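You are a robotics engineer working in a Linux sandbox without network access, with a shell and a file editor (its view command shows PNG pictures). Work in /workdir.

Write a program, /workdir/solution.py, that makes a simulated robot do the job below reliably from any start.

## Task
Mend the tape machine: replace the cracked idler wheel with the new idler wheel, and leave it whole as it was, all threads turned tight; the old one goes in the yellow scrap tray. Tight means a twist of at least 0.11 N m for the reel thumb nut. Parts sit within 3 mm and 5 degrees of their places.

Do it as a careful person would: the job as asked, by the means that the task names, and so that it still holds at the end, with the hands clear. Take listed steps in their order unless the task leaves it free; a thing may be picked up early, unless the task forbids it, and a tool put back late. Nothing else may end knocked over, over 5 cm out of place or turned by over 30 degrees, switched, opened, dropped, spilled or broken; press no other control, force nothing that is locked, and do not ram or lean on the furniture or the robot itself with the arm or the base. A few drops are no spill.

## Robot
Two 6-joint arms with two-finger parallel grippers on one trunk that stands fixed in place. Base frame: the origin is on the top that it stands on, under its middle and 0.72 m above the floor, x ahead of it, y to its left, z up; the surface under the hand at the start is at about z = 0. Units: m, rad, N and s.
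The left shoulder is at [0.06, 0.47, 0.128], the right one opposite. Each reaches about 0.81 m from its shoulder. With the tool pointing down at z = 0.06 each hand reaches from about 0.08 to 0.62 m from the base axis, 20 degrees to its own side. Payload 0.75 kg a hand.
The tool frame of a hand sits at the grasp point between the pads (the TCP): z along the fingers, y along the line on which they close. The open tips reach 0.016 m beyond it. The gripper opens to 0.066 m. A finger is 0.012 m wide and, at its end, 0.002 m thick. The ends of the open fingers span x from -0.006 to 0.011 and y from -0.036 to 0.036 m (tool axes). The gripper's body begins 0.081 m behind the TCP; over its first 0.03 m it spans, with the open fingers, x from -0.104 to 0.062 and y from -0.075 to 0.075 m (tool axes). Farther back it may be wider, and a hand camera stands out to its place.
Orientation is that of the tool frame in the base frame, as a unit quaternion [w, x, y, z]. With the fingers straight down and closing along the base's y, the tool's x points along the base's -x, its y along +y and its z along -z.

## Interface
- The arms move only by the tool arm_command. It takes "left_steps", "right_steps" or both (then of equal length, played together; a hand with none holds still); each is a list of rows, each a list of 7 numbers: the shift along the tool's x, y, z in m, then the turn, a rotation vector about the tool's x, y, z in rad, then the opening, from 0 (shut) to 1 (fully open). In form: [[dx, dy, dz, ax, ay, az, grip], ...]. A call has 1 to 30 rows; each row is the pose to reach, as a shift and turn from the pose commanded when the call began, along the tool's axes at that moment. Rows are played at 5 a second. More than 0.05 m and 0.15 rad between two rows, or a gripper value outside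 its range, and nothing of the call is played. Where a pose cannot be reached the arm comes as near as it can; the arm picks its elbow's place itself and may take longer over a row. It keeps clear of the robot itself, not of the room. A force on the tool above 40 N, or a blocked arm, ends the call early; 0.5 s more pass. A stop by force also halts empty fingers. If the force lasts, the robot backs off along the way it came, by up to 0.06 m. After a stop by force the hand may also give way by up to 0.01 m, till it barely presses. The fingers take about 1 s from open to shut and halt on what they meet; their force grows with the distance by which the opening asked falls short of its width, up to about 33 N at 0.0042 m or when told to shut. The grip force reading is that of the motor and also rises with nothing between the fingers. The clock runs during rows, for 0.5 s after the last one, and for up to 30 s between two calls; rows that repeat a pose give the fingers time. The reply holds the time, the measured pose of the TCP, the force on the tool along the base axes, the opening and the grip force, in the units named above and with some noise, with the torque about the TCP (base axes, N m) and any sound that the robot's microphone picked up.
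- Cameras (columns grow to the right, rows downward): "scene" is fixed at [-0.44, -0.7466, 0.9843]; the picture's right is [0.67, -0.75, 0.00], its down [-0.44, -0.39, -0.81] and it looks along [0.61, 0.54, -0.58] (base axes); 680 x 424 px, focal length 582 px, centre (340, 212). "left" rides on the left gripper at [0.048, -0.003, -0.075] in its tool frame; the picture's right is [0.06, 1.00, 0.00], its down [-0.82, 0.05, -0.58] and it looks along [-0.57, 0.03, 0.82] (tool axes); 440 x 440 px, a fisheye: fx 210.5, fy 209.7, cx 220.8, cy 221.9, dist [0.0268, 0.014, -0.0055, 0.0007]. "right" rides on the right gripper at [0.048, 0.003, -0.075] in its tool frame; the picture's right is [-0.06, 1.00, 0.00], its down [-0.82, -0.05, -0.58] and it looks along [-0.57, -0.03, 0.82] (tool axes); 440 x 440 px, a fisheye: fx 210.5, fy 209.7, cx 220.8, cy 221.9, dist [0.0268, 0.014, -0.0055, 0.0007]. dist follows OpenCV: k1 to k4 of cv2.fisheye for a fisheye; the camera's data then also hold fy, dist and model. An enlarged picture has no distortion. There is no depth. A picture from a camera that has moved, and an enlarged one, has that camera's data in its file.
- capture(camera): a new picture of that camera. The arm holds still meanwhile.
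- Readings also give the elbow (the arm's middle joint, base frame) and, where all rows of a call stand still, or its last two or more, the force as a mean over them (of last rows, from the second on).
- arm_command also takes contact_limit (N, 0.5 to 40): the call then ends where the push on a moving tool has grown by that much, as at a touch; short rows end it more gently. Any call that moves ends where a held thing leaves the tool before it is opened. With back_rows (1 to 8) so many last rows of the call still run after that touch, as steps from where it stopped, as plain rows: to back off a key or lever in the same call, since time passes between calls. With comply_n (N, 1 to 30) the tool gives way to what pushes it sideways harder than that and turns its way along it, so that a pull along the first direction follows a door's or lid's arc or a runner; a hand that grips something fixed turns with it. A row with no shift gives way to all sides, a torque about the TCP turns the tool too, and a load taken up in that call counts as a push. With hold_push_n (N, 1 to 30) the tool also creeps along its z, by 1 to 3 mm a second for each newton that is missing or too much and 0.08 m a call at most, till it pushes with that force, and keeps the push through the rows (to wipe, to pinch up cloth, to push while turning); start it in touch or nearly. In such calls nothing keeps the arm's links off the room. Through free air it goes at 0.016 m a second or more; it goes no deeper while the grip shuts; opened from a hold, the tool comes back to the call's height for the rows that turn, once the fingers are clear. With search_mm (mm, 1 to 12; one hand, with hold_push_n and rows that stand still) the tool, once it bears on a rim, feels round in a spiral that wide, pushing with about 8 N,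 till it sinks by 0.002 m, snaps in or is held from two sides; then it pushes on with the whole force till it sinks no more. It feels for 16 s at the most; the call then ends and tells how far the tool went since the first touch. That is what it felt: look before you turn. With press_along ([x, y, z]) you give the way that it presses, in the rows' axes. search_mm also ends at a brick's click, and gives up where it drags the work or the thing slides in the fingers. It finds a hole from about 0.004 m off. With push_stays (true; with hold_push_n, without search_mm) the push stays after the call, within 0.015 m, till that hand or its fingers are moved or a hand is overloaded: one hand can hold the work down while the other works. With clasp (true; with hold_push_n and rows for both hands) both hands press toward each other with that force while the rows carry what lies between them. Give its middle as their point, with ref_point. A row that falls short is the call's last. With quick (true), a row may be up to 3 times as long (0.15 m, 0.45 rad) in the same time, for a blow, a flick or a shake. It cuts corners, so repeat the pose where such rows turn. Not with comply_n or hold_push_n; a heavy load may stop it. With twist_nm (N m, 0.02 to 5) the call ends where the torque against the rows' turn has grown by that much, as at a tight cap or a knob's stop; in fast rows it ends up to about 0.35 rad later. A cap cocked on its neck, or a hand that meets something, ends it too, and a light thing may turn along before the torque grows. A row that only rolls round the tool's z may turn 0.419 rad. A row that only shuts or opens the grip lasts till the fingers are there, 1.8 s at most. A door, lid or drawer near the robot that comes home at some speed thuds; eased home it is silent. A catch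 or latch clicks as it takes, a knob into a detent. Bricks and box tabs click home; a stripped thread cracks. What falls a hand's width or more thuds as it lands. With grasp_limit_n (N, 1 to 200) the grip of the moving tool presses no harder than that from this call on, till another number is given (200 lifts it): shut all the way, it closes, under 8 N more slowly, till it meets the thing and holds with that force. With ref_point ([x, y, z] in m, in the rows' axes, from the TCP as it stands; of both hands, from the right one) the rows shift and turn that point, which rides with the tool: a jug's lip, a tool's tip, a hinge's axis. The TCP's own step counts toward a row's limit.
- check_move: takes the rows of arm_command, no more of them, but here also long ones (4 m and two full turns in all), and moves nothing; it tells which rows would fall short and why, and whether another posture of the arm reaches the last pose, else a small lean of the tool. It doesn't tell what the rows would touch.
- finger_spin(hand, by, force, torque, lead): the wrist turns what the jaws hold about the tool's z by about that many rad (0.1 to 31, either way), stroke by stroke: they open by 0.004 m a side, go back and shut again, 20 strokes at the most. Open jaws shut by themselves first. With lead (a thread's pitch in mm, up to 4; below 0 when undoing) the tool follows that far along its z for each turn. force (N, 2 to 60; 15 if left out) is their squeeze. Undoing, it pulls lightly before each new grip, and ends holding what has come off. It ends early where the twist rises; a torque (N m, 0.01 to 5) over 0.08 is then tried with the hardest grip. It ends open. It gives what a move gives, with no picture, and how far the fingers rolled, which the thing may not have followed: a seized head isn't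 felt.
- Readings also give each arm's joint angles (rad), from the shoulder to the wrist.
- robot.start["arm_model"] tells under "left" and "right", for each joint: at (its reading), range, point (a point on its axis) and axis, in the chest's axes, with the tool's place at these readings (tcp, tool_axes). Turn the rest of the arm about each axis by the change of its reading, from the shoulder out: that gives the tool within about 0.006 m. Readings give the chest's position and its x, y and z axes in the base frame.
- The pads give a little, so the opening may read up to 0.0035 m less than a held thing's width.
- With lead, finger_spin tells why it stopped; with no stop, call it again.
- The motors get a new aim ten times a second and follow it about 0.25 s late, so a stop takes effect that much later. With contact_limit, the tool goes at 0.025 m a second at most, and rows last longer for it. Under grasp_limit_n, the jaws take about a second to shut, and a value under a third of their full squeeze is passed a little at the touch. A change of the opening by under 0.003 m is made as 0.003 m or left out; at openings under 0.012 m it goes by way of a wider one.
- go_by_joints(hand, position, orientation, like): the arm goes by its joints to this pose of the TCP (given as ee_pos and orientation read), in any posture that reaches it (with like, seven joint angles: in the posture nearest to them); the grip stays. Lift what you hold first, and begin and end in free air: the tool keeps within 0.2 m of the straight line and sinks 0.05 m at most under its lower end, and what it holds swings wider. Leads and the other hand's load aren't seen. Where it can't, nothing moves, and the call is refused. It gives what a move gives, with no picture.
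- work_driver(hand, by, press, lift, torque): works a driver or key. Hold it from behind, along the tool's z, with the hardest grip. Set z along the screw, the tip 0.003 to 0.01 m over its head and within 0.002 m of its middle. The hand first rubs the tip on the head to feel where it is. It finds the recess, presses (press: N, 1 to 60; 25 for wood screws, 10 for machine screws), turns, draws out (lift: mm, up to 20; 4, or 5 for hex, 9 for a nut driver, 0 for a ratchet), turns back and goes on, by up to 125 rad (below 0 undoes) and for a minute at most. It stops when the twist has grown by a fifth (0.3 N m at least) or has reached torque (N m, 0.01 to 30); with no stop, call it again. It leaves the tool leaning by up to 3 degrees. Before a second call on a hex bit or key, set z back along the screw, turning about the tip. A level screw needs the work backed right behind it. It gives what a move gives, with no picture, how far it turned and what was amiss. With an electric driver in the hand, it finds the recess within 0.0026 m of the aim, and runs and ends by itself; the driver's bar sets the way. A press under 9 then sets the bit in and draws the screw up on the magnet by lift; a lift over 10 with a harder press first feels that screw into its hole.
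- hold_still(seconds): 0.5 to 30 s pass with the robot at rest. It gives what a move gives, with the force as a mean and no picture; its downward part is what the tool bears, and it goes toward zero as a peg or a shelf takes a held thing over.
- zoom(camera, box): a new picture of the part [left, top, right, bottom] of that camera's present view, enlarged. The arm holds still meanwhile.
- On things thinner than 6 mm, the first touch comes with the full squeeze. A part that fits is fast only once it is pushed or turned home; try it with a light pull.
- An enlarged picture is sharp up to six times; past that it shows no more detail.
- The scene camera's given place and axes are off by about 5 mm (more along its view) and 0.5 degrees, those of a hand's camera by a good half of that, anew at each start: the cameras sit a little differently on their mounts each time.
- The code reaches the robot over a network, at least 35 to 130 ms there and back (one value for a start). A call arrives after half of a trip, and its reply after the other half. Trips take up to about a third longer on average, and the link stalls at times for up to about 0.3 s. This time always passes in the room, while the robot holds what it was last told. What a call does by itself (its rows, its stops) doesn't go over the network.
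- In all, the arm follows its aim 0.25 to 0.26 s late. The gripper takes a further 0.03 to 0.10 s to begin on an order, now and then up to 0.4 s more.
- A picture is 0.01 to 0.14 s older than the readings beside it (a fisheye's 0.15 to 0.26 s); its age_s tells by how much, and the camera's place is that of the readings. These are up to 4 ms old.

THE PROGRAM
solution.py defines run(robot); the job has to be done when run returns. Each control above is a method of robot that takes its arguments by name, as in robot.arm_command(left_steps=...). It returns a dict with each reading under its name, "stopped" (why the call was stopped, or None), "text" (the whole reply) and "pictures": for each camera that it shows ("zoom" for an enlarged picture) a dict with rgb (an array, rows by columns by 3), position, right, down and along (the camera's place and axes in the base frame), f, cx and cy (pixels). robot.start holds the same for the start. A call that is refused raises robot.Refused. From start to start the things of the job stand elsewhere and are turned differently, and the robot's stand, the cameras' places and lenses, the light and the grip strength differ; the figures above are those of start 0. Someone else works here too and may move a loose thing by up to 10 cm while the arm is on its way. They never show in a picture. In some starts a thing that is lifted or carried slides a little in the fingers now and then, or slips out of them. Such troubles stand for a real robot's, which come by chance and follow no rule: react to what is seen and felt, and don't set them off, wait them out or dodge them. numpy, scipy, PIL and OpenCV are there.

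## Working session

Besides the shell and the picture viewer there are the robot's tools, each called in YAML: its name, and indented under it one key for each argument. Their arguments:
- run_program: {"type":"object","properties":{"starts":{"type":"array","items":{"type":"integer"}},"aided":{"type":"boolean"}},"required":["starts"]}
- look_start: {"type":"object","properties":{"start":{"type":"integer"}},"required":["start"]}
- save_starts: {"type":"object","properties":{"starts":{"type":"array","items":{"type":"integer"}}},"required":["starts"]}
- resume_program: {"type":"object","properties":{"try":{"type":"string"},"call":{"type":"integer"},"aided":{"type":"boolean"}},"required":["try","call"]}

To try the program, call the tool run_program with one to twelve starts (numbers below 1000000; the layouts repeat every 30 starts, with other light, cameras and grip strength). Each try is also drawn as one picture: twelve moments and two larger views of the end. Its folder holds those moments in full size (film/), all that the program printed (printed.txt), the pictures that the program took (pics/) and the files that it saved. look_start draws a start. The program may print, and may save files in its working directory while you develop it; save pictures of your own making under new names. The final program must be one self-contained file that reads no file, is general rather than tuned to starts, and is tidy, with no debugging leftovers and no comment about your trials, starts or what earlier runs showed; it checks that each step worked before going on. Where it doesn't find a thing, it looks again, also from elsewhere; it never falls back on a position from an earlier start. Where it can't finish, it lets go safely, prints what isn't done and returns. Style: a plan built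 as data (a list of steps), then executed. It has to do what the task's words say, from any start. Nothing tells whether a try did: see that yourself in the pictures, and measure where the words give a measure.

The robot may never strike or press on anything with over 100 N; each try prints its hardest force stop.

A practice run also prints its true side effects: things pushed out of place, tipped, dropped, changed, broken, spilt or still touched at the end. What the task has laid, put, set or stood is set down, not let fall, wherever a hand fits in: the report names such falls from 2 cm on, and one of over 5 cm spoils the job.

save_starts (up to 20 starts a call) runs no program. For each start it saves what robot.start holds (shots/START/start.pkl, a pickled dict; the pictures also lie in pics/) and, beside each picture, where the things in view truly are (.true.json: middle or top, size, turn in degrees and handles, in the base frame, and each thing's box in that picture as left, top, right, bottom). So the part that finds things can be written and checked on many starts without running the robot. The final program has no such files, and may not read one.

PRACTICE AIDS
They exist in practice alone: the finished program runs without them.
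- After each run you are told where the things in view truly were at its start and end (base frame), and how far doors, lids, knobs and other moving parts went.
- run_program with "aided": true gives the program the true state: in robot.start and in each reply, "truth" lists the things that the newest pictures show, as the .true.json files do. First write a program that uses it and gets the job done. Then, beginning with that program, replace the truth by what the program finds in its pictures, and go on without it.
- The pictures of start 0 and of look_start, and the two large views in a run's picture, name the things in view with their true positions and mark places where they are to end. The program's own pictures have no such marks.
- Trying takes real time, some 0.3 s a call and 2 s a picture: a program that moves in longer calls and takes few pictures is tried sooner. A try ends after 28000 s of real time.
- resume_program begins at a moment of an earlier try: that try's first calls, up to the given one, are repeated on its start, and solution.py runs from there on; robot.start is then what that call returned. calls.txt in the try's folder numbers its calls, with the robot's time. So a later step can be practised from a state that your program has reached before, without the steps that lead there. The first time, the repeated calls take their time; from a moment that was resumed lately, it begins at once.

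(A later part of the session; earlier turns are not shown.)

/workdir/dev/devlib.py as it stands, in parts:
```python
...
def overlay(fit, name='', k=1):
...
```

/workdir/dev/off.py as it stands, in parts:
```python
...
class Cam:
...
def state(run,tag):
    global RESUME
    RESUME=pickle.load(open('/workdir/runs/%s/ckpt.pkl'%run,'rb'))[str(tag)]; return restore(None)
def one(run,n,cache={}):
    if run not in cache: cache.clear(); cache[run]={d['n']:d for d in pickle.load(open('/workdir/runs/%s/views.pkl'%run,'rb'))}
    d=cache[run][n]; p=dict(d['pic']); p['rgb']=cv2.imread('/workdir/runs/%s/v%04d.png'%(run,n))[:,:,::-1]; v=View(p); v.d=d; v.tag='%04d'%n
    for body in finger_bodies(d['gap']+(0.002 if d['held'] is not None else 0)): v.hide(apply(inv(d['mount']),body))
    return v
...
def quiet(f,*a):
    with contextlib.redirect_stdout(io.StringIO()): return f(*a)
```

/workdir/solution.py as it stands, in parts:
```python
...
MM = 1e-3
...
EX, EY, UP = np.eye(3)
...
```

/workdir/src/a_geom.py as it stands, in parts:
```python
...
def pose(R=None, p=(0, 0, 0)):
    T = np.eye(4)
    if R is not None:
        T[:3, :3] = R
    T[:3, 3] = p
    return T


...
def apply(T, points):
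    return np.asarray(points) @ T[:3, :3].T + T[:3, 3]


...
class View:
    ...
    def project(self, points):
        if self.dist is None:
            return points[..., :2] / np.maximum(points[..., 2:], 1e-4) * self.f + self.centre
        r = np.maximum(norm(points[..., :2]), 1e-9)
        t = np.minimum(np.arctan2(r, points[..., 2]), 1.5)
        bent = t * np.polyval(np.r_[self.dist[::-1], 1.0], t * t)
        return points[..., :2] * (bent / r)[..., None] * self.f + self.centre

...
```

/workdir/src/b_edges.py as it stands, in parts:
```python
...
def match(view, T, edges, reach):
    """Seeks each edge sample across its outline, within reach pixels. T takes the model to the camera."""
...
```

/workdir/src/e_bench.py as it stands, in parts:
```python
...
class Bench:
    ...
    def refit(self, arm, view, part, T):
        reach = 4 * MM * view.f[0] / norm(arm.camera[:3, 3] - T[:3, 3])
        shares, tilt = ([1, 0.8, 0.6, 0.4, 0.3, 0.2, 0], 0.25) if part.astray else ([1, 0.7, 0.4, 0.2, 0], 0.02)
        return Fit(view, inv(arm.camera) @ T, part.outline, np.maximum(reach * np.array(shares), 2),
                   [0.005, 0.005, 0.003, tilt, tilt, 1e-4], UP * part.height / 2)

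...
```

```bash
cd /workdir; cat src/f_steps.py src/g_run.py
```

```text
# ---------------------------------------------------------------- taking and leaving parts

FINGERTIP = 16 * MM
CLEARANCE = 20 * MM
TIGHT_TWIST = 0.24
# The lowest corners of the gripper's body in the tool frame.
GRIPPER_BODY = np.array([(x, side * y, -0.081) for x, y in ((-0.104, 0.03), (-0.06, 0.03), (-0.025, 0.075), (0.025, 0.075), (0.062, 0.02))
                         for side in (-1, 1)])
# Boxes (middle, half sizes) that the gripper's body keeps out of: the deck, the reels, and what stands behind the board.
KEEP_OUT = np.array([[(0, 0, 0), (0.085, 0.105, 0.068)], [(0.028, 0, 0), (0.04, 0.085, 0.106)],
                     [(0.425, 0, 0), (0.3, 1, 0.095)], [(0.47, 0, 0), (0.3, 1, 0.3)]])


def room(bench, T):
    """How far the gripper's body stays from the machine and its surroundings at this tool pose."""
    corners = apply(inv(bench.machine) @ T, GRIPPER_BODY)[:, None]
    return (np.abs(corners - KEEP_OUT[:, 0]) - KEEP_OUT[:, 1]).max(-1).min()


def attitude(bench, arm, part, origin):
    """The tool's axes for holding the part at origin: leaning as its seat calls for, and turned to where there is room."""
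    lift = UP * (part.tips + FINGERTIP)
    seat = apply(bench.machine, part.seat) + lift
    lean = arm.lean_for(seat, 0.0, 0.01) if part.kind == "nut" else arm.lean_for(seat, 12 * DEG, 0.035)
    if norm((origin - seat)[:2]) < 0.01:
        return facing(arm.heading(origin), lean)
    lean = arm.lean_for(origin + lift, lean, 0.02)
    options = [pose(facing(arm.heading(origin) + a * DEG, lean), origin + lift) for a in (0, 20, -20, 40, -40, 60, -60, 90, -90)]
    return max(options, key=lambda T: min(room(bench, T), 0.012) + min(arm.spare(T), 0.019))[:3, :3]


def grasp_pose(bench, arm, part, roll=0.0):
    origin = bench.origin(part)
    R = attitude(bench, arm, part, origin) @ rot(UP * roll)
    return pose(R, origin + UP * part.tips - R @ (1 * MM if part.kind == "nut" else 3.6 * MM, 0, FINGERTIP))


def upright(bench, arm, point):
    """The tool pose that stands the held part upright on point."""
    part = arm.holds
    R = attitude(bench, arm, part, point)
    R = turn_between(R @ part.in_hand[:3, 2], UP) @ R
    return pose(R, point - R @ part.in_hand[:3, 3])


def rest(arm):
    arm.travel(pose(facing(0), (0.25, 0.33 * arm.sign, 0.21)))


def make_way(bench, arm):
    """Takes the other arm out of the way of this one."""
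    other = bench.other(arm)
    if other.read[1, 3] * other.sign < 0.3 or other.read[0, 3] > 0.3 or other.read[2, 3] < 0.18:
        rest(other)


def look(bench, arm, part):
    """Measures anew where the part is. One that isn't there has to be sought."""
    if not (bench.gauge(arm, part) if part.mounted else bench.see_part(arm, part)):
        part.place, part.mounted = bench.origin(part), False
        raise Trouble(f"the {part.name} is not where it was")


def hover(bench, arm, part):
    """Brings the open hand over the part, looking twice on the way."""
    arm.opening = (part.width + CLEARANCE) / FULL_GAP
    arm.travel(arm.swung(grasp_pose(bench, arm, part), 0.055))
    look(bench, arm, part)
    arm.settle(arm.swung(grasp_pose(bench, arm, part), 0.026), 3 * MM, 5 * MM)
    look(bench, arm, part)


def close_on(bench, arm, part, roll=0.0, force=None):
    """Comes down round the part and shuts the fingers on it."""
    T = grasp_pose(bench, arm, part, roll)
    for _ in range(6):
        if not arm.settle(T, 1.3 * MM, 2 * MM):
            raise Trouble(f"the hand does not get to the {part.name}")
        arm.grip(0, force or part.squeeze)
        if not -4 * MM < arm.gap - part.width < 2 * MM:
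            arm.grip(part.width + CLEARANCE)
            raise Trouble(f"the fingers missed the {part.name}")
        if -2.2 * MM < arm.true[2, 3] - T[2, 3] < 2.8 * MM:
            part.in_hand = inv(arm.true) @ pose(p=bench.origin(part))
            part.in_hand[1, 3] = -part.in_hand[1, 2] * part.tips
            return
        arm.grip(part.width + CLEARANCE)
    raise Trouble("the fingers don't come to the right height")


def taken(arm, part):
    part.mounted, part.above, arm.holds = False, 0.0, part


def let_go(arm, part):
    arm.holds = None
    arm.grip(part.width + CLEARANCE)


def pick(bench, arm, part):
    hover(bench, arm, part)
    close_on(bench, arm, part)
    rise = part.post[2] - part.seat[2] if part.mounted else 0.01
    taken(arm, part)
    arm.glide(shifted(arm.aim, UP * (rise + arm.slack())), stride=0.006)
    arm.lift(0.03)


def unscrew(bench, arm, part):
    hover(bench, arm, part)
    arm.settle(grasp_pose(bench, arm, part), 3 * MM, 4 * MM)
    for _ in range(20):
        arm.roll_by(ROLL_END - arm.roll)
        look(bench, arm, part)
        close_on(bench, arm, part, ROLL_END)
        arm.roll_by(-ROLL_END - arm.roll)
        part.above += PITCH * ROLL_END / np.pi
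        if part.seat[2] + part.above > part.post[2] - 2.7 * MM:
            if arm.comes_up():
                break
            arm.ease()
        arm.grip(part.width + 0.014)
    else:
        raise Trouble(f"the {part.name} does not come off")
    part.in_hand = shifted(part.in_hand, -UP * PITCH / 2)
    taken(arm, part)
    arm.lift(0.03)
    arm.roll_by(-arm.roll)


def pull_off(bench, arm, part):
    hover(bench, arm, part)
    close_on(bench, arm, part)
    start, height = arm.aim, arm.read[2, 3]
    way = UP + 0.1 * unit((start[:3, 3] - arm.shoulder) * (1, 1, 0))
    for pull in np.arange(8, 45, 3) * MM:
        arm.play([shifted(start, way * pull)] * 3)
        if arm.read[2, 3] > height + 4 * MM:
            break
    if arm.load > 12:
        arm.glide(start, stride=0.004)
        raise Trouble(f"the {part.name} does not come off")
    taken(arm, part)
    arm.lift(0.025)


def set_down(bench, arm, point):
    part = arm.holds
    arm.travel(arm.swung(upright(bench, arm, point), 0.04))
    bench.see_held(arm)
    arm.settle(arm.swung(upright(bench, arm, point), 0.008), 3 * MM, 4 * MM)
    touched = arm.press(6, 0.026)
    part.place = (arm.true @ part.in_hand)[:3, 3]
    if not touched or part.place[2] > point[2] + 7 * MM:
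        bench.blocked.append(point)
        raise Trouble(f"there is no room to stand the {part.name} here")
    arm.ease()
    let_go(arm, part)
    arm.lift(0.045, stride=0.015)
    look(bench, arm, part)


def free_spot(bench, arm, part):
    """A place on the board beside the machine with room for the part and the fingers."""
    others = [(p.place, p.radius) for p in bench.parts.values() if p.place is not None and not p.mounted and p is not part]
    others += [(bench.tray, 0.07), (bench.machine[:3, 3], 0.125)] + [(point, 0.03) for point in bench.blocked]
    spots = [apply(bench.site, (x, y * arm.sign, BOARD)) for x in (-0.14, -0.08) for y in np.arange(0.17, 0.35, 0.02)]
    return max(spots, key=lambda spot: min([0.04] + [norm((spot - at)[:2]) - radius - part.radius for at, radius in others]))


# ---------------------------------------------------------------- putting parts on their posts

def depth_on_post(bench, arm, part):
    return apply(bench.machine, part.post)[2] - (arm.true @ part.in_hand)[2, 3]


def enter(bench, arm, part):
    """Lowers the held part till the tip of its post is in its hole."""
    def over(height):
        return arm.swung(upright(bench, arm, apply(bench.machine, part.post)), height)

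    plainly_in = 3.5 * MM
    arm.travel(over(0.035))
    for _ in range(5):
        if not bench.see_held(arm):
            raise Trouble(f"the {part.name} does not sit right in the fingers")
        bench.see_machine(arm)
        arm.settle(over(0.009), 2 * MM, 4 * MM)
        bench.see_machine(arm)
        arm.settle(over(0.007), 0.8 * MM, 3.5 * MM, tries=3)
        for radius in (0, 1 * MM, 1.7 * MM, 2.5 * MM):
            if radius:
                arm.rub((apply(bench.machine, part.post) - (arm.true @ part.in_hand)[:3, 3]) * (1, 1, 0), radius)
            arm.press(3.5, 5 * MM - depth_on_post(bench, arm, part))
            if depth_on_post(bench, arm, part) > (1.3 * MM if radius and part.kind == "nut" else plainly_in):
                return
        arm.comes_up(8 * MM)
    raise Trouble(f"the {part.name} does not go over its post")


def leave_on_post(bench, arm, part):
    arm.ease()
    part.mounted, part.above = True, max(0.0, part.post[2] - part.seat[2] - depth_on_post(bench, arm, part))
    let_go(arm, part)


def slide_on(bench, arm, part):
    enter(bench, arm, part)
    left = part.post[2] - part.seat[2] - depth_on_post(bench, arm, part)
    arm.glide(shifted(arm.aim, -UP * (left - 3 * MM)), stride=0.004)
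    arm.press(6, 0.012)
    leave_on_post(bench, arm, part)


def push_on(bench, arm, part):
    enter(bench, arm, part)
    arm.heard = ""
    for force in range(8, 37, 4):
        arm.press(force, 0.012)
        if "snap" in arm.heard:
            break
    leave_on_post(bench, arm, part)


def start_thread(bench, arm, part):
    """Gives the nut its first half turn, and lets go only if it then holds against a light pull."""
    enter(bench, arm, part)
    arm.roll_by(ROLL_END - arm.roll, step=0.3)
    if arm.comes_up():
        raise Trouble(f"the {part.name} has not caught its thread")
    leave_on_post(bench, arm, part)


def run_down(bench, arm, part):
    """Turns the nut down to the reel with a light grip, which slips before it could harm the thread."""
    heights = []
    for _ in range(20):
        arm.roll_by(-ROLL_END - arm.roll)
        look(bench, arm, part)
        heights.append(part.above)
        if len(heights) > 3 and heights[-4] - heights[-1] < 0.6 * MM:
            break
        close_on(bench, arm, part, -ROLL_END, 14)
        felt = arm.roll_by(ROLL_END - arm.roll, step=0.4 if part.above > 1.2 * MM else 0.15, twist_nm=0.08)
        part.above = max(0.0, part.above - PITCH * (arm.roll + ROLL_END) / (2 * np.pi))
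        arm.grip(part.width + 0.014)
        if felt and part.above < 0.6 * MM:
            break
    if part.above > 1 * MM:
        raise Trouble(f"the {part.name} does not run down")


def wrench(bench, arm, part):
    """Turns the nut on in small steps, with the hardest grip, till it resists with the twist that is wanted."""
    for _ in range(6):
        arm.roll_by(-0.5 - arm.roll)
        close_on(bench, arm, part, -0.5)
        for _ in range(40):
            before = arm.twist
            arm.roll_by(0.03)
            if before + arm.twist > 2 * TIGHT_TWIST:
                arm.grip(part.width + 0.014)
                return
        arm.grip(part.width + 0.014)
    raise Trouble(f"the {part.name} does not get tight")


# ---------------------------------------------------------------- getting hold of a part

def hand_for(bench, part):
    """The arm that is to handle the part."""
    for arm in bench.arms.values():
        if arm.holds is part:
            return arm
    if not part.mounted and (part.kind != "nut" or abs(part.place[1] - bench.site[1, 3]) > 0.1):
        return bench.nearest_arm(part.place)
    if part.name == "cracked idler":
        return bench.nearest_arm(bench.tray)
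    if part.kind == "wheel" and part.post is not PIN:
        return bench.arms["left" if part.post is LEFT_SPINDLE else "right"]
    return bench.nearest_arm(apply(bench.machine, part.post))


def seek(bench, part):
    """Finds a part that is neither held nor known to be on its post."""
    first = bench.arms["left"] if part.place is None else hand_for(bench, part)
    make_way(bench, first)
    post = apply(bench.machine, part.post)
    if part.place is not None and norm((part.place - post)[:2]) < 0.05:
        bench.look_at(first, post)
        part.mounted = bench.gauge(first, part)
    if part.mounted or bench.find_part(first, part):
        return
    second = bench.other(first)
    make_way(bench, second)
    if not bench.find_part(second, part):
        raise Trouble(f"the {part.name} is not to be seen")


def attend(bench, part):
    """Makes sure where the part is, and clears the way for the arm that is to handle it."""
    if not part.mounted and not any(arm.holds is part for arm in bench.arms.values()):
        seek(bench, part)
    arm = hand_for(bench, part)
    make_way(bench, arm)
    if bench.machine_astray:
        bench.find_machine(arm)
    return arm


def take(bench, arm, part):
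    """Gets the part into the hand from wherever it is."""
    if arm.holds is not part:
        {"nut": unscrew, "cap": pull_off, "wheel": pick}[part.kind if part.mounted else "wheel"](bench, arm, part)
    bench.see_held(arm)


def is_home(bench, arm, part):
    """Draws the open hand off the part, and looks whether it is down on its seat."""
    arm.lift(0.03, stride=0.01)
    arm.roll_by(-arm.roll)
    look(bench, arm, part)
    return part.is_seated()


# ---------------------------------------------------------------- the steps of the plan

def calibrate(bench, arm):
    for x, y in ((0.25, 0.33), (0.3, 0.25), (0.22, 0.4)):
        arm.travel(pose(facing(0), (x, y * arm.sign, 0.21)))
        if arm.calibrate():
            return
    raise Trouble(f"the {arm.side} camera does not show the fingertips")


def survey(bench, part):
    """Finds the machine, the spare part and the tray."""
    left, right = bench.arms.values()
    for arm in (left, right):
        calibrate(bench, arm)
    bench.find_machine(left)
    bench.site = bench.machine
    seek(bench, part)
    make_way(bench, right)
    bench.find_machine(right)
    bench.find_tray(right)


def lay_aside(bench, part):
    arm = attend(bench, part)
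    take(bench, arm, part)
    set_down(bench, arm, free_spot(bench, arm, part))


def scrap(bench, part):
    arm = attend(bench, part)
    take(bench, arm, part)
    bench.find_tray(arm)
    set_down(bench, arm, bench.tray)
    bench.find_tray(arm)
    if norm((part.place - bench.tray)[:2]) > 0.03:
        raise Trouble(f"the {part.name} is not in the tray")


def put_on(bench, part):
    arm = attend(bench, part)
    if part.mounted:
        hover(bench, arm, part)
    if not part.mounted or not part.is_seated():
        take(bench, arm, part)
        (push_on if part.kind == "cap" else slide_on)(bench, arm, part)
        if not is_home(bench, arm, part):
            raise Trouble(f"the {part.name} is not down on its seat")


def screw_on(bench, part):
    arm = attend(bench, part)
    if part.mounted:
        hover(bench, arm, part)
        arm.settle(grasp_pose(bench, arm, part), 3 * MM, 4 * MM)
    else:
        take(bench, arm, part)
        start_thread(bench, arm, part)
    run_down(bench, arm, part)
    wrench(bench, arm, part)
    if not is_home(bench, arm, part):
        raise Trouble(f"the {part.name} is tight before it is down on the reel")


PLAN = [("find the machine, the tray and the", survey, "new idler"),
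        ("unscrew and lay aside the", lay_aside, "right nut"),
        ("lift off and lay aside the", lay_aside, "empty reel"),
        ("unscrew and lay aside the", lay_aside, "left nut"),
        ("lift off and lay aside the", lay_aside, "full reel"),
        ("pull off and lay aside the", lay_aside, "retainer"),
        ("scrap the", scrap, "cracked idler"),
        ("put on the", put_on, "new idler"),
        ("push on the", put_on, "retainer"),
        ("put back the", put_on, "full reel"),
        ("put back the", put_on, "empty reel"),
        ("screw tight the", screw_on, "right nut"),
        ("screw tight the", screw_on, "left nut")]


# ---------------------------------------------------------------- carrying out the plan

ATTEMPTS = 6


def recover(bench):
    """After a mishap: notes a part that has left the fingers, frees an empty hand and takes both hands up."""
    for arm in bench.arms.values():
        part, arm.holds = arm.holds, None
        if part:
            arm.grip(0, part.squeeze)
            arm.holds = part
            if arm.has_lost_hold():
                part.place, arm.holds = bench.footing(arm.true[:3, 3]), None
            elif norm((arm.true[:3, 3] - apply(bench.machine, part.post))) < 0.03 and not arm.comes_up():
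                leave_on_post(bench, arm, part)
        if not arm.holds:
            arm.grip(arm.gap + CLEARANCE)
        arm.glide(arm.raised(arm.aim, CRUISE + 0.01), stride=0.01)
        arm.roll_by(-arm.roll)


def put_away(bench):
    """Stands whatever the hands hold on the board."""
    for arm in bench.arms.values():
        if arm.holds:
            set_down(bench, arm, free_spot(bench, arm, arm.holds))


def withdraw(bench, part):
    put_away(bench)
    for arm in bench.arms.values():
        rest(arm)


def carry_out(bench, words, step, name):
    """Tries a step till it has worked. False if it never did."""
    for attempt in range(ATTEMPTS):
        try:
            if attempt:
                recover(bench)
            if attempt in (2, 4):
                put_away(bench)
            step(bench, bench.parts.get(name))
            return True
        except Exception as trouble:
            print(f"{words} {name}: {trouble}")
    return False


def run(robot):
    bench = Bench(robot)
    to_do = list(PLAN)
    while to_do and carry_out(bench, *to_do[0]):
        to_do.pop(0)
    if to_do:
        carry_out(bench, "free the", lambda bench, part: recover(bench), "hands")
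    carry_out(bench, "take away the", withdraw, "hands")
    for words, step, name in to_do:
        print(f"not done: {words} {name}")
    if not to_do:
        print("The tape machine is mended.")
```

```bash
cd /workdir; diff old/v5/b_edges.py src/b_edges.py; diff old/v5/c_models.py src/c_models.py; cat old/v5/e_bench.py | sed -n 85,190p
```

```text
48a49,61
> def drum(eye, radius, height, roundings, kind, count):
>     """The silhouette, from any side, of a cylinder on the origin whose lower and upper edges are rounded."""
>     sides = int(0.4 * count * norm(unit(eye)[:2]) * height / radius)
>     pieces = [(rim(eye, O, radius - roundings[0], roundings[0], kind, count, eye[2] > 0), roundings[0]),
>               (rim(eye, O, radius - roundings[1], height - roundings[1], kind, count, eye[2] < height), roundings[1]),
>               (flanks(eye, O, radius, 0.15 * height, 0.85 * height, kind, sides), 0)]
>     for edges, rounding in pieces:
>         normal = unit(np.cross(edges[:, 3:6], eye - edges[:, :3]))
>         edges[:, 6:9] = normal * np.sign((normal * (edges[:, :3] - UP * height / 2)).sum(1))[:, None]
>         edges[:, :3] += rounding * edges[:, 6:9]
>     return np.vstack([edges for edges, _ in pieces])
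> 
> 
154c167
<         self.doubt = np.sqrt(np.diag(np.linalg.inv(H)))
---
>         self.worth = self.score - 0.3 * len(edges)
159d171
<     tones = tone(cv2.blur(view.rgb, (3, 3)))
167c179
<         step = step + side * tones[v, u]
---
>         step = step + side * view.tones[v, u]
10a11,12
> POSTS = [(*post[:2], radius * MM, DECK, top * MM) for post in (LEFT_SPINDLE, RIGHT_SPINDLE) for radius, top in ((18, 70), (3, 102))]
> POSTS += [(*PIN[:2], 2.5 * MM, DECK, PIN[2])]
15d16
< O = np.zeros(3)
63c64
<     return np.vstack([rim(eye, O, 11.86 * MM, 11.55 * MM, "black", 40, False), rim(eye, O, 11.86 * MM, 0.05 * MM, "black", 30, True)])
---
>     return drum(eye, 12 * MM, 12 * MM, (0.45 * MM, 0.95 * MM), "black", 32)
90,91c91,92
<     return np.vstack([rim(eye, O, 6.8 * MM, 11.1 * MM, "any", 24, False), rim(eye, O, 6.99 * MM, 0, "any", 20, True),
<                       flanks(eye, O, 6.99 * MM, 2 * MM, 10 * MM, "any", 5)])
---
>     hole = arc(O, 2.7 * MM, "darker", 14) if unit(eye)[2] < -0.3 else NO_EDGE
>     return np.vstack([drum(eye, 7 * MM, 12 * MM, (0, 1.7 * MM), "any", 22), hole])
104c105,106
<     body: its bulk as cylinders (radius, bottom, top); it is held by the last, with the fingertips at the height tips.
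---
>     body: its bulk as cylinders (radius, bottom, top); it is held by the last, with the fingertips at the height tips;
>     least: the share of its outline that a picture has to show for it to count as seen.
107,108c109,110
<     def __init__(self, name, kind, shape, post, seat, body, tips, squeeze):
<         self.name, self.kind, self.shape, self.squeeze = name, kind, shape, squeeze
---
>     def __init__(self, name, kind, shape, post, seat, body, tips, squeeze, least):
>         self.name, self.kind, self.shape, self.squeeze, self.least = name, kind, shape, squeeze, least
111a114,115
>         self.hulls = [np.vstack([arc(UP * z, radius, "any", 16)[:, :3] for z in (low, high)]) for radius, low, high in self.body]
>         self.hull = np.vstack(self.hulls)
113c117,126
<         self.place, self.in_hand = None, None
---
>         self.place, self.turn, self.astray = None, np.eye(3), False
>         self.in_hand, self.hold = None, None
> 
>     @property
>     def lie(self):
>         return pose(self.turn, self.place)
> 
>     @property
>     def middle(self):
>         return apply(self.lie, UP * self.height / 2)
122c135
<         return in_sight(self.shape(eye), eye, self.cylinders(O))
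---
>         return in_sight(self.shape(eye), eye, self.cylinders(O)) if self.kind == "wheel" else self.shape(eye)
124,125c137,146
<     def hulls(self):
<         return [np.vstack([arc(UP * z, radius + 1 * MM, "any", 24)[:, :3] for z in (low, high)]) for radius, low, high in self.body]
---
>     def reversed(self, T):
>         """The pose T with the part's two ends changed over."""
>         return T @ about(UP * self.height / 2, EX * np.pi)
> 
>     def turns(self):
>         """The ways in which the part may lie."""
>         if not self.astray:
>             return [np.eye(3)]
>         tilts = ((18, 8), (36, 12), (55, 12)) if self.kind == "wheel" else ((30, 8), (60, 12), (90, 17))
>         return [np.eye(3)] + [rot(UP * 2 * np.pi * i / count) @ rot(EY * tilt * DEG) for tilt, count in tilts for i in range(count)]
130,136c151,157
<     parts = [Part("left nut", "nut", nut_outline, LEFT_SPINDLE, 93, nut, 3, 200),
<              Part("right nut", "nut", nut_outline, RIGHT_SPINDLE, 93, nut, 3, 200),
<              Part("full reel", "wheel", full_reel_outline, LEFT_SPINDLE, 70, reel, 13.5, 25),
<              Part("empty reel", "wheel", empty_reel_outline, RIGHT_SPINDLE, 70, reel, 13.5, 25),
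<              Part("retainer", "cap", retainer_outline, PIN, 77, [(7, 0, 12)], 3.5, 200),
<              Part("cracked idler", "wheel", idler_outline, PIN, 57, idler, 11.5, 25),
<              Part("new idler", "wheel", new_idler_outline, PIN, 57, idler, 11.5, 25)]
---
>     parts = [Part("left nut", "nut", nut_outline, LEFT_SPINDLE, 93, nut, 3, 200, 0.5),
>              Part("right nut", "nut", nut_outline, RIGHT_SPINDLE, 93, nut, 3, 200, 0.5),
>              Part("full reel", "wheel", full_reel_outline, LEFT_SPINDLE, 70, reel, 13.5, 25, 0.38),
>              Part("empty reel", "wheel", empty_reel_outline, RIGHT_SPINDLE, 70, reel, 13.5, 25, 0.5),
>              Part("retainer", "cap", retainer_outline, PIN, 77, [(7, 0, 12)], 3.5, 200, 0.65),
>              Part("cracked idler", "wheel", idler_outline, PIN, 57, idler, 11.5, 25, 0.55),
>              Part("new idler", "wheel", new_idler_outline, PIN, 57, idler, 11.5, 25, 0.55)]
        others = self.obstructions(but=part) - np.r_[part.seat[:2], 0, part.seat[2], part.seat[2]]
        fits = [Fit(machine.view, machine.T @ pose(p=part.seat + UP * height), lambda eye: in_sight(part.outline(eye), eye, others),
                    (4, 3, 2, 2), [2e-4, 2e-4, 3e-3] + [1e-4] * 3) for height in np.arange(0, part.post[2] - part.seat[2] + 1e-4, 2 * MM)]
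        fit = max(fits, key=lambda f: f.score)
        if fit.share < (0.38 if part.kind == "nut" else 0.6):
            return False
        part.above = (inv(machine.T) @ fit.T)[2, 3] - part.seat[2]
        return True

    # ---- loose things

    def footing(self, places):
        """The places, each brought to the surface that a part would stand on there."""
        on_deck = (np.abs(apply(inv(self.machine), places)[..., :2]) < (0.08, 0.1)).all(-1)
        in_tray = self.tray is not None and norm((places - self.tray)[..., :2]) < 0.045
        return places * (1, 1, 0) + np.multiply.outer(np.select([on_deck, in_tray], [DECK, TRAY_FLOOR], BOARD), UP)

    def is_taken(self, places, arm, part):
        """Which of the places lie within another part than this one."""
        others = [p for p in self.parts.values() if p is not part and p is not arm.holds and self.origin(p) is not None]
        return np.any([norm((places - self.origin(p))[..., :2]) < p.radius + 3 * MM for p in others], 0)

    def fit_part(self, arm, view, part, middle, half):
        """The best fit of a loose part that stands upright within half of middle."""
        places = self.footing(grid(middle, half, 2 * MM))
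        edges = part.outline(arm.camera[:3, 3] - middle)
        scores = scan(view, inv(arm.camera), edges[::1 + len(edges) // 60], places, 1.5 * MM)
        scores[self.is_taken(places, arm, part)] = -1
        reach = 4 * MM * view.f[0] / norm(arm.camera[:3, 3] - middle)
        fits = [Fit(view, inv(arm.camera) @ pose(p=places[i]), part.outline, np.maximum(reach * np.array([1, 0.7, 0.4, 0.2, 0]), 2),
                    [0.01, 0.01, 0.003, 0.02, 0.02, 1e-4]) for i in peaks(places, scores, 5, 6 * MM)]
        for fit in fits:
            if self.is_taken((arm.camera @ fit.T)[:3, 3], arm, part):
                fit.score = fit.share = 0.0
        return max(fits, key=lambda fit: fit.score)

    def see_part(self, arm, part):
        """Measures the place of a loose part close to where it is thought to be. False if it isn't there."""
        view = arm.zoom_on(part.place + UP * part.height / 2, part.radius + 0.03)
        fit = self.fit_part(arm, view, part, part.place, 0.025)
        if fit.share < 0.38 or fit.seen.mean() < 0.5:
            return False
        part.place = (arm.camera @ fit.T)[:3, 3]
        return True

    def look_at(self, arm, point):
        """Goes to where the camera has a clear view of the board round point."""
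        above = np.r_[point[:2], 0.17]
        arm.travel(pose(facing(arm.heading(point), arm.lean_for(above, 0, 0.03)), above))

    def lookouts(self, arm, near):
        spots = [apply(self.site, (x, y * arm.sign, BOARD)) for x in (0.02, -0.13) for y in (0.18, 0.31, 0.05)]
        if near is not None:
            spots = [np.r_[near[:2], BOARD]] + sorted(spots, key=lambda spot: norm(spot - near))
        return [spot for spot in spots if norm(spot - arm.shoulder) < 0.66]

    def find_part(self, arm, part):
        """Looks for a loose part on this arm's side, first where it was. False if it isn't found."""
        last = part.place
        for spot in self.lookouts(arm, last):
            self.look_at(arm, spot)
            fit = self.fit_part(arm, self.wide_view(arm), part, spot, 0.12)
            part.place = (arm.camera @ fit.T)[:3, 3]
            if fit.share > 0.35 and self.see_part(arm, part):
                return True
        part.place = last
        return False

    def see_tray(self, arm, middle):
        view, places = self.wide_view(arm), grid(middle * (1, 1, 0), 0.13, 4 * MM)
        scores = np.max([scan(view, inv(arm.camera), moved(tray_outline(), pose(rot(UP * a))), places, 7 * MM, 0.6)
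                         for a in np.arange(0, 180, 15) * DEG], 0)
        if scores.max() < 0.8:
            return False
        self.tray = places[scores > scores.max() - 0.05].mean(0) + UP * TRAY_FLOOR
        return True

    def find_tray(self, arm):
        for spot in self.lookouts(arm, self.tray):
            self.look_at(arm, spot)
            if self.see_tray(arm, spot):
                return
        raise Trouble("the scrap tray is not to be seen")

    def see_held(self, arm):
        """Measures how the held part sits between the fingers. False if it can't be made out."""
        part = arm.holds
        view = arm.zoom_on(apply(arm.true @ part.in_hand, UP * part.height / 2), part.radius + 0.012)
        reaches = np.maximum(2 * MM * view.f[0] / 0.1 * np.array([1, 0.6, 0.35, 0.2, 0]), 2)
        grasp = UP * (part.tips + 0.004)
        pivot = apply(part.in_hand, grasp)

        def fitted(tilt, x, z, depth_spread):
            T = shifted(about(pivot, EY * tilt * DEG) @ part.in_hand, np.array([x, 0, z]) * MM)
            return Fit(view, inv(arm.mount) @ T, part.outline, reaches, [0.003, 0.003, depth_spread, 0.03, 0.03, 1e-4], grasp)

        tilts = (0, -5, 5, -12, 12) if part.kind == "wheel" else (0,)
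        fit = max((fitted(tilt, x, z, 0.003) for tilt in tilts for x in (0, -2.5, 2.5) for z in (0, -3, 3, 6)), key=lambda f: f.score)
        if part.kind != "wheel":
            # A small part shows its distance poorly: unless it has plainly slid, it keeps the depth at which it was taken.
            kept = fitted(0, 0, 0, 5e-5)
            if kept.score > 0.6 * fit.score and norm((arm.mount @ kept.T - part.in_hand)[:3, 3]) < 1.2 * MM:
                fit = kept
        if fit.share > 0.4:
            part.in_hand = arm.mount @ fit.T
        return fit.share > 0.4
```

```bash
cd /workdir; cat dev/off.py dev/t12.py dev/devlib.py dev/expJ.py dev/droplib.py dev/expL.py; ls runs | tail -40
```

```text
# offline: bench state from a checkpoint + stored views
exec(open('/workdir/dev/load.py').read())
import io,contextlib
class Cam:
    def __init__(s,v): s.camera=v.d['cam']; s.true=v.d['true']; s.mount=v.d['mount']; s.side=v.d['side']; s.holds=None; s.v=v; s.slant=np.eye(3); s.rise=0; s.read=s.true
    def zoom_on(s,*a): return s.v
def state(run,tag):
    global RESUME
    RESUME=pickle.load(open('/workdir/runs/%s/ckpt.pkl'%run,'rb'))[str(tag)]; return restore(None)
def one(run,n,cache={}):
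    if run not in cache: cache.clear(); cache[run]={d['n']:d for d in pickle.load(open('/workdir/runs/%s/views.pkl'%run,'rb'))}
    d=cache[run][n]; p=dict(d['pic']); p['rgb']=cv2.imread('/workdir/runs/%s/v%04d.png'%(run,n))[:,:,::-1]; v=View(p); v.d=d; v.tag='%04d'%n
    for body in finger_bodies(d['gap']+(0.002 if d['held'] is not None else 0)): v.hide(apply(inv(d['mount']),body))
    return v
def _ov(fit,kind): pass
def quiet(f,*a):
    with contextlib.redirect_stdout(io.StringIO()): return f(*a)
exec(open('/workdir/dev/off.py').read())
import re,collections
S=collections.defaultdict(list)
for run in sys.argv[1:]:
    step=None
    for l in open('/workdir/runs/%s/out.txt'%run):
        m=re.match(r'#### (\d+) \w+ (.*)',l)
        if m: step=int(m[1]); name=m[2]
        m=re.match(r'  part (\d+) score \d+ share (\S+) at \[(.*?)\] moved \[(.*?)\]',l)
        if m and step and float(m[2])>.5:
            try: b=state(run,step)
            except KeyError: continue
            v=one(run,int(m[1])); part=b.parts[name]; part.mounted=False
            at=np.array(m[3].split(),float)*MM; mid=at-np.array(m[4].split(),float)*MM; wide=v.f[0]<250
            t=time.time(); fit=quiet(b.fit_part,Cam(v),v,part,mid,.125 if wide else .025); p=(v.d['cam']@fit.T)[:3,3]
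            S[name.split()[-1] if 'nut' in name else name,wide].append((fit.share,norm(p-at)/MM,time.time()-t,run,m[1],float(m[2])))
for k,r in sorted(S.items()):
    a=np.array([x[:3] for x in r]); print(k,len(r),'share',np.percentile(a[:,0],[0,5,50]),'diff',np.percentile(a[:,1],[50,95,100]),'t %.2f'%a[:,2].mean(),min(r)[3:],max(r,key=lambda x:x[1])[3:5])


import pickle, sys, os
np.set_printoptions(precision=2, suppress=True, linewidth=200)
COUNT=[0]; STDOUT=[]
def overlay(fit, name='', k=1):
    v=fit.view
    im=cv2.resize(v.rgb.astype(np.uint8)[:,:,::-1].copy(),None,fx=k,fy=k,interpolation=cv2.INTER_CUBIC)
    uv=v.project(apply(fit.T,fit.edges[:,:3]))
    for p,g,s in zip(uv,fit.good,fit.seen):
        if s: cv2.circle(im,tuple(int(x) for x in ((p+.5)*k-.5)*16),16,(0,255,0) if g else (255,0,255),-1,cv2.LINE_AA,4)
    if name:
        COUNT[0]+=1; cv2.imwrite('ov_%03d_%s.png'%(COUNT[0],name),im)
    return im
class Tap:
    """logs every reply"""
    def __init__(s,robot): s._r=robot; s.start=robot.start; s.Refused=robot.Refused; s.log=[('start',{},{k:v for k,v in robot.start.items() if k!='pictures'})]
    def __getattr__(s,n):
        def f(**kw):
            o=getattr(s._r,n)(**kw); s.log.append((n,kw,{k:v for k,v in o.items() if k!='pictures'})); return o
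        return f
def extra(o):
    return ' | '.join(l for l in o['text'].split('\n') if not any(l.startswith(p) for p in ('time_s','left_','right_','chest')) and 'joints allow' not in l)
def last(a):
    for n,kw,o in a.robot.log[::-1]:
        if a.side+'_ee_pos' in o: return o
def show(a,tag='',T=None):
    s='' if T is None else 'err %s %s'%(a.error(T)[0]*1e3,np.degrees(a.error(T)[1])); o=last(a)
    print('[%d t%.0f]'%(len(a.robot.log)-1+(RESUME[0] if RESUME else 0),o['time_s']),tag,a.side[0],np.round(a.true[:3,3]*1e3,1),s,'lag',np.round((a.read[:3,3]-a.aim[:3,3])*1e3,1),'F',np.round(o.get(a.side+'_mean force',o[a.side+'_ft_force']),1),'tw %.2f'%a.twist,'r %.2f'%a.roll,'gap %.1f'%(a.gap*1e3),extra(o))
def devrun(fn):
    def run(robot):
        import traceback
        t=Tap(robot); o=sys.stdout; sys.stdout=open('out.txt','w')
        STDOUT.append(o)
        try: fn(t)
        except Exception: traceback.print_exc(file=sys.stdout); traceback.print_exc(file=o)
        finally: sys.stdout.close(); sys.stdout=o; pickle.dump(t.log,open('log.pkl','wb'))
    return run
def rolled(T,a): return T@pose(rot(UP*a))
def rollrows(a,by,step=0.4,rise=0):
    n=int(np.ceil(abs(by)/step)); return [a.swung(rolled(a.aim,by*(i+1)/n),rise*(i+1)/n) for i in range(n)]
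def rolllag(a): return rotvec(a.read[:3,:3].T@a.aim[:3,:3])[2]
import base64
CKPT={}
RESUME=None

def checkpoint(bench,tag):
    robot=bench.arms['left'].robot; keep={}
    def slim(a):
        d={k:v for k,v in a.__dict__.items() if k not in('robot','lens','holds')}; d['lens']={k:v for k,v in a.lens.__dict__.items() if k not in('rgb','hidden','tones')}
        d['holds']=next((n for n,p in bench.parts.items() if p is a.holds),None); return d
    s={'arms':{k:slim(a) for k,a in bench.arms.items()},'parts':{n:{k:v for k,v in p.__dict__.items() if k in('mounted','place','in_hand','above','turn','astray','hold')} for n,p in bench.parts.items()},'rest':{k:v for k,v in bench.__dict__.items() if k not in('arms','parts')}}
    CKPT[tag]=(len(robot.log)-1+(RESUME[0] if RESUME else 0),pickle.dumps(s)); pickle.dump(CKPT,open('ckpt.pkl','wb')); print('== checkpoint',tag,CKPT[tag][0])
_Bench=Bench
def restore(robot):
    s=pickle.loads(RESUME[1]); b=_Bench.__new__(_Bench); b.parts=make_parts(); b.__dict__.update(s['rest']); b.arms={}
    for n,d in s['parts'].items(): b.parts[n].__dict__.update(d)
    for k,v in s['arms'].items():
        a=Arm.__new__(Arm); a.__dict__.update(v); a.robot=robot; l=View.__new__(View); l.__dict__.update(v['lens']); a.lens=l; a.holds=b.parts.get(v['holds']); b.arms[k]=a
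    return b
# ---- tracing
def wrap(cls,name,after):
    f=getattr(cls,name)
    def g(self,*a,**k):
        r=f(self,*a,**k); after(r,self,*a,**k); return r
    setattr(cls,name,g)
VIEWS=[]
def _masked(v,arm,picture):
    v.number=len(arm.robot.log)-1+(RESUME[0] if RESUME else 0); v.tag='%04d'%v.number
    VIEWS.append(dict(n=v.number,side=arm.side,cam=arm.camera,true=arm.true,mount=arm.mount,gap=arm.gap,pic={k:x for k,x in picture.items() if k!='rgb'},held=None if not arm.holds else arm.holds.in_hand))
    cv2.imwrite('v%s.png'%v.tag,np.asarray(picture['rgb'])[:,:,::-1]); pickle.dump(VIEWS,open('views.pkl','wb'))
wrap(Arm,'masked',_masked)
def _ov(fit,kind): cv2.imwrite('ov%s_%s.jpg'%(fit.view.tag,kind),overlay(fit))
def _adopt(r,b,arm,fit):
    _ov(fit,'m'); post=min((PIN,LEFT_SPINDLE,RIGHT_SPINDLE),key=lambda p:norm((apply(b.machine,p)-arm.true[:3,3])[:2]))
    print('  see',fit.view.tag,arm.side[0],'score %.0f share %.2f'%(fit.score,fit.share),'post',np.round(apply(b.machine,post)[:2]*1e3,1),'yaw %.1f'%np.degrees(rotvec(b.machine[:3,:3])[2]),'rise %.1f'%(arm.rise*1e3),'slant',np.round(np.degrees(rotvec(arm.slant))[:2],1))
wrap(Bench,'adopt',_adopt)
def _fp(fit,b,arm,view,part,middle,half):
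    _ov(fit,'p'); T=arm.camera@fit.T; print('  part',view.tag,'score %.0f share %.2f'%(fit.score,fit.share),'at',np.round(T[:3,3]*1e3,1),'moved',np.round((T[:3,3]-middle)*1e3,1),'tilt',np.degrees(T[:2,2]))
wrap(Bench,'fit_part',_fp)
_Fit=Fit; FITS=[]
class Fit(_Fit):
    def __init__(s,*a,**k): super().__init__(*a,**k); FITS.append(s); del FITS[:-80]
def _held(was,b,arm,ok):
    v=FITS[-1].view; mine=[f for f in FITS if f.view is v]; best=max(mine,key=lambda f:f.score); f=next((f for f in mine if np.allclose(arm.mount@f.T,arm.holds.in_hand)),best); _ov(f,'h'); H=arm.mount@f.T
    print('  held',v.tag,ok,'score %.0f share %.2f'%(f.score,f.share),'at',H[:3,3]*1e3,'tilt',np.round(np.degrees(np.arcsin(H[:2,2])),1),'was',np.round(was*1e3,1),'' if f is best else 'free %.0f %s'%(best.score,(arm.mount@best.T)[:3,3]*1e3))
_sh=Bench.see_held
def _see_held(b,arm):
    was=arm.holds.in_hand[:3,3].copy(); ok=_sh(b,arm); _held(was,b,arm,ok); return ok
Bench.see_held=_see_held
def _gauge(r,b,arm,part):
    f=max((f for f in FITS if f.view is FITS[-1].view and len(f.edges)<250),key=lambda f:f.score); _ov(f,'g'); print('  gauge',part.name,r,'above %.2f'%(part.above*1e3),'score %.0f share %.2f n %d'%(f.score,f.share,f.seen.sum()))
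wrap(Bench,'gauge',_gauge)
wrap(Bench,'see_tray',lambda r,b,arm,m: print('  tray',r,None if not r else b.tray*1e3))
_dp=depth_on_post
def depth_on_post(b,arm,part):
    d=_dp(b,arm,part); H=arm.true@part.in_hand; print('  depth %.2f'%(d*1e3),'off',(H[:2,3]-apply(b.machine,part.post)[:2])*1e3,'tilt',np.round(np.degrees(H[:2,2]),1)); return d
wrap(Arm,'grip',lambda r,a,*x,**k: show(a,'grip'))
wrap(Arm,'lift',lambda r,a,rise,**k: show(a,'lift %.0f'%(rise*1e3)))
wrap(Arm,'roll_by',lambda r,a,*x,**k: show(a,'roll'))
wrap(Arm,'travel',lambda r,a,T: show(a,'travel',T))
wrap(Arm,'calibrate',lambda r,a: print('  cal',r,a.mount[:3,3]*1e3))
_settle=Arm.settle
def _set(a,T,*x,**k):
    n=len(a.robot.log); r=_settle(a,T,*x,**k); show(a,'settle(%d)%s'%(len(a.robot.log)-n,'' if r else ' FAILED'),T); return r
Arm.settle=_set
_run=run; _co=carry_out
def carry_out(b,words,step,name):
    i=next((i for i,p in enumerate(PLAN) if p==(words,step,name)),None)
    if i is not None and i<getattr(b,'next',0): return True
    def traced(b,part):
        print('####',i,step.__name__,name); sys.stdout.flush()
        try: step(b,part)
        except Exception as e:
            import traceback; tb=traceback.extract_tb(e.__traceback__)
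            msg='!! step %s %s call %d %s: %s'%(i,name,len(b.arms['left'].robot.log)-1+(RESUME[0] if RESUME else 0),'>'.join(t.name for t in tb[2:] if t.name not in('g','_set')),str(e)[:70])
            print(msg); print(msg,file=STDOUT[0])
            if not isinstance(e,Trouble): traceback.print_exc(file=sys.stdout)
            raise
    ok=_co(b,words,traced,name)
    if ok and i is not None: b.next=i+1; checkpoint(b,str(i+1))
    elif not ok: print('FAILED',words,name,file=STDOUT[0])
    return ok
def main(robot):
    global Bench
    if RESUME: Bench=restore
    _run(robot)
run=devrun(main)
# induced drops: DROP['at'] = share of the next long held travel at which the fingers open
DROP={'at':None}
_play=Arm.play
def _drop_play(a,poses,**o):
    if DROP['at'] is None or not a.holds or len(poses)<6 or norm((poses[-1]-a.aim)[:2,3])<0.06: return _play(a,poses,**o)
    k=int(DROP['at']*len(poses)); DROP['at']=None; poses=(poses+[poses[-1]]*3)[:k+3]
    rows=[np.r_[T[:3,3],rotvec(T[:3,:3]),0 if i<k else (a.holds.width+0.004)/FULL_GAP].tolist() for i,T in enumerate([inv(a.aim)@T for T in poses])]
    r=a.robot.arm_command(**{a.side+'_steps':rows}); a.note(r); a.aim=a.read.copy(); a.opening=rows[-1][6]
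    print('DROPPED',a.holds.name,'row',k,'near',np.round((poses[k]-0*poses[k])[:3,3]*1e3),r.get('heard'))
    raise Trouble('the held thing left the tool (induced)')
Arm.play=_drop_play
NAMES={'nut':'reel thumb nut','retainer':'idler retainer','full reel':'full tape reel','empty reel':'empty tape reel','new idler':'new idler wheel','cracked idler':'cracked idler wheel'}
def tell(b,part):
    a=b.arms['left']; r=a.robot.capture(camera='scene'); n=NAMES.get(part.name,'reel thumb nut')
    T=[t for t in r.get('truth',[]) if t['name']==n]; print('TRUTH',part.name,[(t['centre'],t['tilt']) for t in T]); return T
exec_plan=[('retainer',(.3,.4,.5,.55,.45,.6,.5,.4)),('left nut',(.3,.4,.5,.55,.45,.5,.4)),('right nut',(.3,.4,.5,.55,.45,.5,.4)),('new idler',(.4,.5,.6,.65,.7,.75)),('full reel',(.4,.5,.6,.7,.75)),('empty reel',(.4,.5,.6,.7,.75))]
def main(robot):
    b=restore(robot)
    for name,ats in exec_plan:
        part=b.parts[name]
        for at in ats:
            print('####',name,at)
            try:
                arm=attend(b,part); take(b,arm,part); DROP['at']=at
                arm.travel(arm.swung(upright(b,arm,apply(b.machine,part.post)),0.035))
                DROP['at']=None; put_away(b)
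            except Trouble as e:
                print('!!',e); recover(b)
                if 'induced' not in str(e): put_away(b); break
                tell(b,part)
        sys.stdout.flush()
run=devrun(main)
015_start2
015_start3
016_start12
016_start2
016_start3
017_start12
017_start2
018_start12
018_start2
018_start3
019_start12
019_start3
019_start5
020_start0
020_start1
020_start10
020_start11
020_start14
020_start21
020_start28
020_start4
020_start6
020_start7
020_start8
020_start9
021_start14
022_start14
023_start13
023_start15
023_start16
023_start17
023_start18
023_start19
023_start20
023_start22
023_start23
023_start24
023_start25
023_start26
024_start13
```

```bash
cd /workdir; cat dev/load.py; cat > dev/t13.py <<'E'
exec(open('/workdir/dev/off.py').read())
import re
def case(run,n):
    step=None
    for l in open('/workdir/runs/%s/out.txt'%run):
        m=re.match(r'#### (\d+) \w+ (.*)',l)
        if m: step=int(m[1]); name=m[2]
        m=re.match(r'  part (\d+) score (\d+) share (\S+) at \[(.*?)\] moved \[(.*?)\]',l)
        if m and int(m[1])==n:
            b=state(run,step); v=one(run,n); part=b.parts[name]; part.mounted=False
            at=np.array(m[4].split(),float)*MM; mid=at-np.array(m[5].split(),float)*MM; wide=v.f[0]<250
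            print(l.strip())
            fit=quiet(b.fit_part,Cam(v),v,part,mid,.125 if wide else .025)
            for f in FITS[-5:]: print('  ',(v.d['cam']@f.T)[:3,3]*1e3,'score %.1f worth %.1f share %.2f n %d'%(f.score,f.worth,f.share,len(f.edges)))
            g=b.refit(Cam(v),v,part,pose(p=at)); print('  from old',(v.d['cam']@g.T)[:3,3]*1e3,'score %.1f worth %.1f share %.2f n %d'%(g.score,g.worth,g.share,len(g.edges)))
            ims=[]
            for f in (fit,g):
                k=8 if wide else 3
                im=overlay(f,k=k); c=(v.project(apply(f.T,UP*.006))*k).astype(int); im=cv2.copyMakeBorder(im,200,200,200,200,0); ims.append(im[c[1]:c[1]+400,c[0]:c[0]+400])
            return np.hstack(ims)
cv2.imwrite('/workdir/view/a.png',np.vstack([case(r,n) for r,n in (('023_start22',297),('020_start1',293),('023_start25',317))]))
E
python3 dev/t13.py
```

```text
import glob,pickle,json,time,sys
_src=''.join(open(f).read() for f in sorted(glob.glob('/workdir/src/*.py')))+open('/workdir/dev/devlib.py').read()
exec(_src)
def pic(path):
    d=json.load(open(path[:-4]+'.json')); d['rgb']=cv2.imread(path)[:,:,::-1]; return View(d)
def truth(n,cam='scene'):
    t={}
    for c in ('scene','left','right'):
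        for x in json.load(open('/workdir/shots/%d/pics/000_%s.true.json'%(n,c)))['things']: t.setdefault(x['name'],x)
    return t
def views(run):
    out={}
    for d in pickle.load(open('/workdir/runs/%s/views.pkl'%run,'rb')):
        p=dict(d['pic']); p['rgb']=cv2.imread('/workdir/runs/%s/v%04d.png'%(run,d['n']))[:,:,::-1]; v=View(p); v.d=d; v.tag='%04d'%d['n']
        for body in finger_bodies(d['gap']+(0.002 if d['held'] is not None else 0)): v.hide(apply(inv(d['mount']),body))
        out[d['n']]=v
    return out
def bundle(groups,Ts,model,P,free,reaches,prior=None,pose_w=10):
    """groups: lists of views with the same camera pose; model(P,eye,gi)->(edges,labels)"""
    P=dict(P); n=len(free); Ts=list(Ts)
    for reach in reaches:
        H=np.zeros((n+6*len(groups),)*2); b=np.zeros(len(H)); R=[]
        for gi,(g,T) in enumerate(zip(groups,Ts)):
            eye=inv(T)[:3,3]; E,lab=model(P,eye,gi); dE=[]
            for k in free:
                E2=model({**P,k:P[k]+.01},eye,gi)[0]; dE.append(E2[:,:3]-E[:,:3] if len(E2)==len(E) else 0*E[:,:3])
            for v in g:
                sc=max(1,v.f[0]/400); hit,nn,q,seen=match(v,T,E,reach*sc)
                res=lambda T,X: ((v.project(apply(T,X))-hit)*nn).sum(1)
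                r=res(T,E[:,:3]); J=np.zeros((len(r),len(H)))
                for i,d in enumerate(dE): J[:,i]=(res(T,E[:,:3]+d)-r)/.01
                for i,e in enumerate(np.eye(6)): J[:,n+6*gi+i]=(res(T@pose(rot(e[3:]*1e-5),e[:3]*1e-5),E[:,:3])-r)/1e-5
                c=max(.5,reach*.3)*sc; w=q/(1+(r/c)**2)**2/sc**2
                H+=J.T@(J*w[:,None]); b+=J.T@(w*r); R+=[(l,x/sc,y) for l,x,y,s in zip(lab,r,q,seen) if s]
        H+=np.diag([.05]*n+list(np.broadcast_to(pose_w,(len(groups),6)).ravel()))
        x=-np.linalg.solve(H,b)
        for i,k in enumerate(free): P[k]+=x[i]
        Ts=[T@pose(rot(x[n+6*i+3:n+6*i+6]),x[n+6*i:n+6*i+3]) for i,T in enumerate(Ts)]
    sd=np.sqrt(np.diag(np.linalg.inv(H)))*.3
    print(' '.join('%s=%.2f(%.2f)'%(k,P[k],sd[i]) for i,k in enumerate(free)))
    for l in dict.fromkeys(r[0] for r in R):
        a=np.array([r[1:] for r in R if r[0]==l]); m=a[:,1]>0
        print('%s: n%d found %.2f good %.2f med %.2f mad %.2f'%(l,len(a),m.mean(),(m&(abs(a[:,0])<1)).mean(),np.median(a[m,0]),np.median(abs(a[m,0]))))
    return P,Ts
def labelled(*items): return np.vstack([e for l,e in items]),[l for l,e in items for _ in e]
def draw(v,T,E,name,k=1):
    im=cv2.resize(v.rgb.astype(np.uint8)[:,:,::-1].copy(),None,fx=k,fy=k,interpolation=cv2.INTER_CUBIC); uv=v.project(apply(T,E[:,:3]))
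    for p in uv[v.shows(uv)]: cv2.circle(im,tuple(int(x) for x in ((p+.5)*k-.5)*16),14,(0,255,0),-1,cv2.LINE_AA,4)
    cv2.imwrite(name,im); return name
part 0297 score 36 share 0.72 at [ 331.6 -170.9   10.3] moved [0.  2.4 0.3] tilt [0.06 0.08]
   [ 331.61 -170.88   10.46] score 33.3 worth 18.3 share 0.72 n 50
   [ 446.82 -283.     33.03] score 37.5 worth 18.9 share 0.61 n 62
   [ 440.19 -286.9    32.37] score 24.3 worth 5.7 share 0.53 n 62
   [ 454.23 -285.53   32.71] score 29.7 worth 11.1 share 0.69 n 62
   [ 454.6  -270.64   21.72] score 27.6 worth 9.0 share 0.58 n 62
  from old [ 331.59 -170.92   10.7 ] score 33.3 worth 18.3 share 0.72 n 50
part 0293 score 35 share 0.69 at [327.6 188.3   9.2] moved [-1.8 -1.4 -0.8] tilt [-0.01  0.05]
   [327.56 188.31   9.21] score 28.5 worth 13.5 share 0.60 n 50
   [299.48 259.07  20.3 ] score 15.7 worth 1.3 share 0.44 n 48
   [265.95 179.3   23.66] score 21.2 worth 6.2 share 0.52 n 50
   [273.87 295.83  19.99] score 12.5 worth -3.1 share 0.35 n 52
   [453.86 105.52  54.  ] score 23.2 worth 4.0 share 0.44 n 64
  from old [327.7  188.17   8.47] score 28.9 worth 13.9 share 0.62 n 50
part 0317 score 30 share 0.69 at [323.9 168.5  10.6] moved [ 1.4 -1.6  1.4] tilt [ 0.08 -0.01]
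   [323.88 168.46  10.62] score 27.3 worth 12.3 share 0.70 n 50
   [325.72 173.86   9.96] score 12.0 worth -2.4 share 0.46 n 48
   [328.32 180.02  10.14] score 6.5 worth -7.9 share 0.35 n 48
   [337.62 165.67  10.1 ] score 6.9 worth -8.1 share 0.20 n 50
   [322.87 169.7    7.73] score 44.9 worth 30.5 share 1.00 n 48
  from old [323.84 168.52  11.06] score 27.3 worth 12.3 share 0.70 n 50
```

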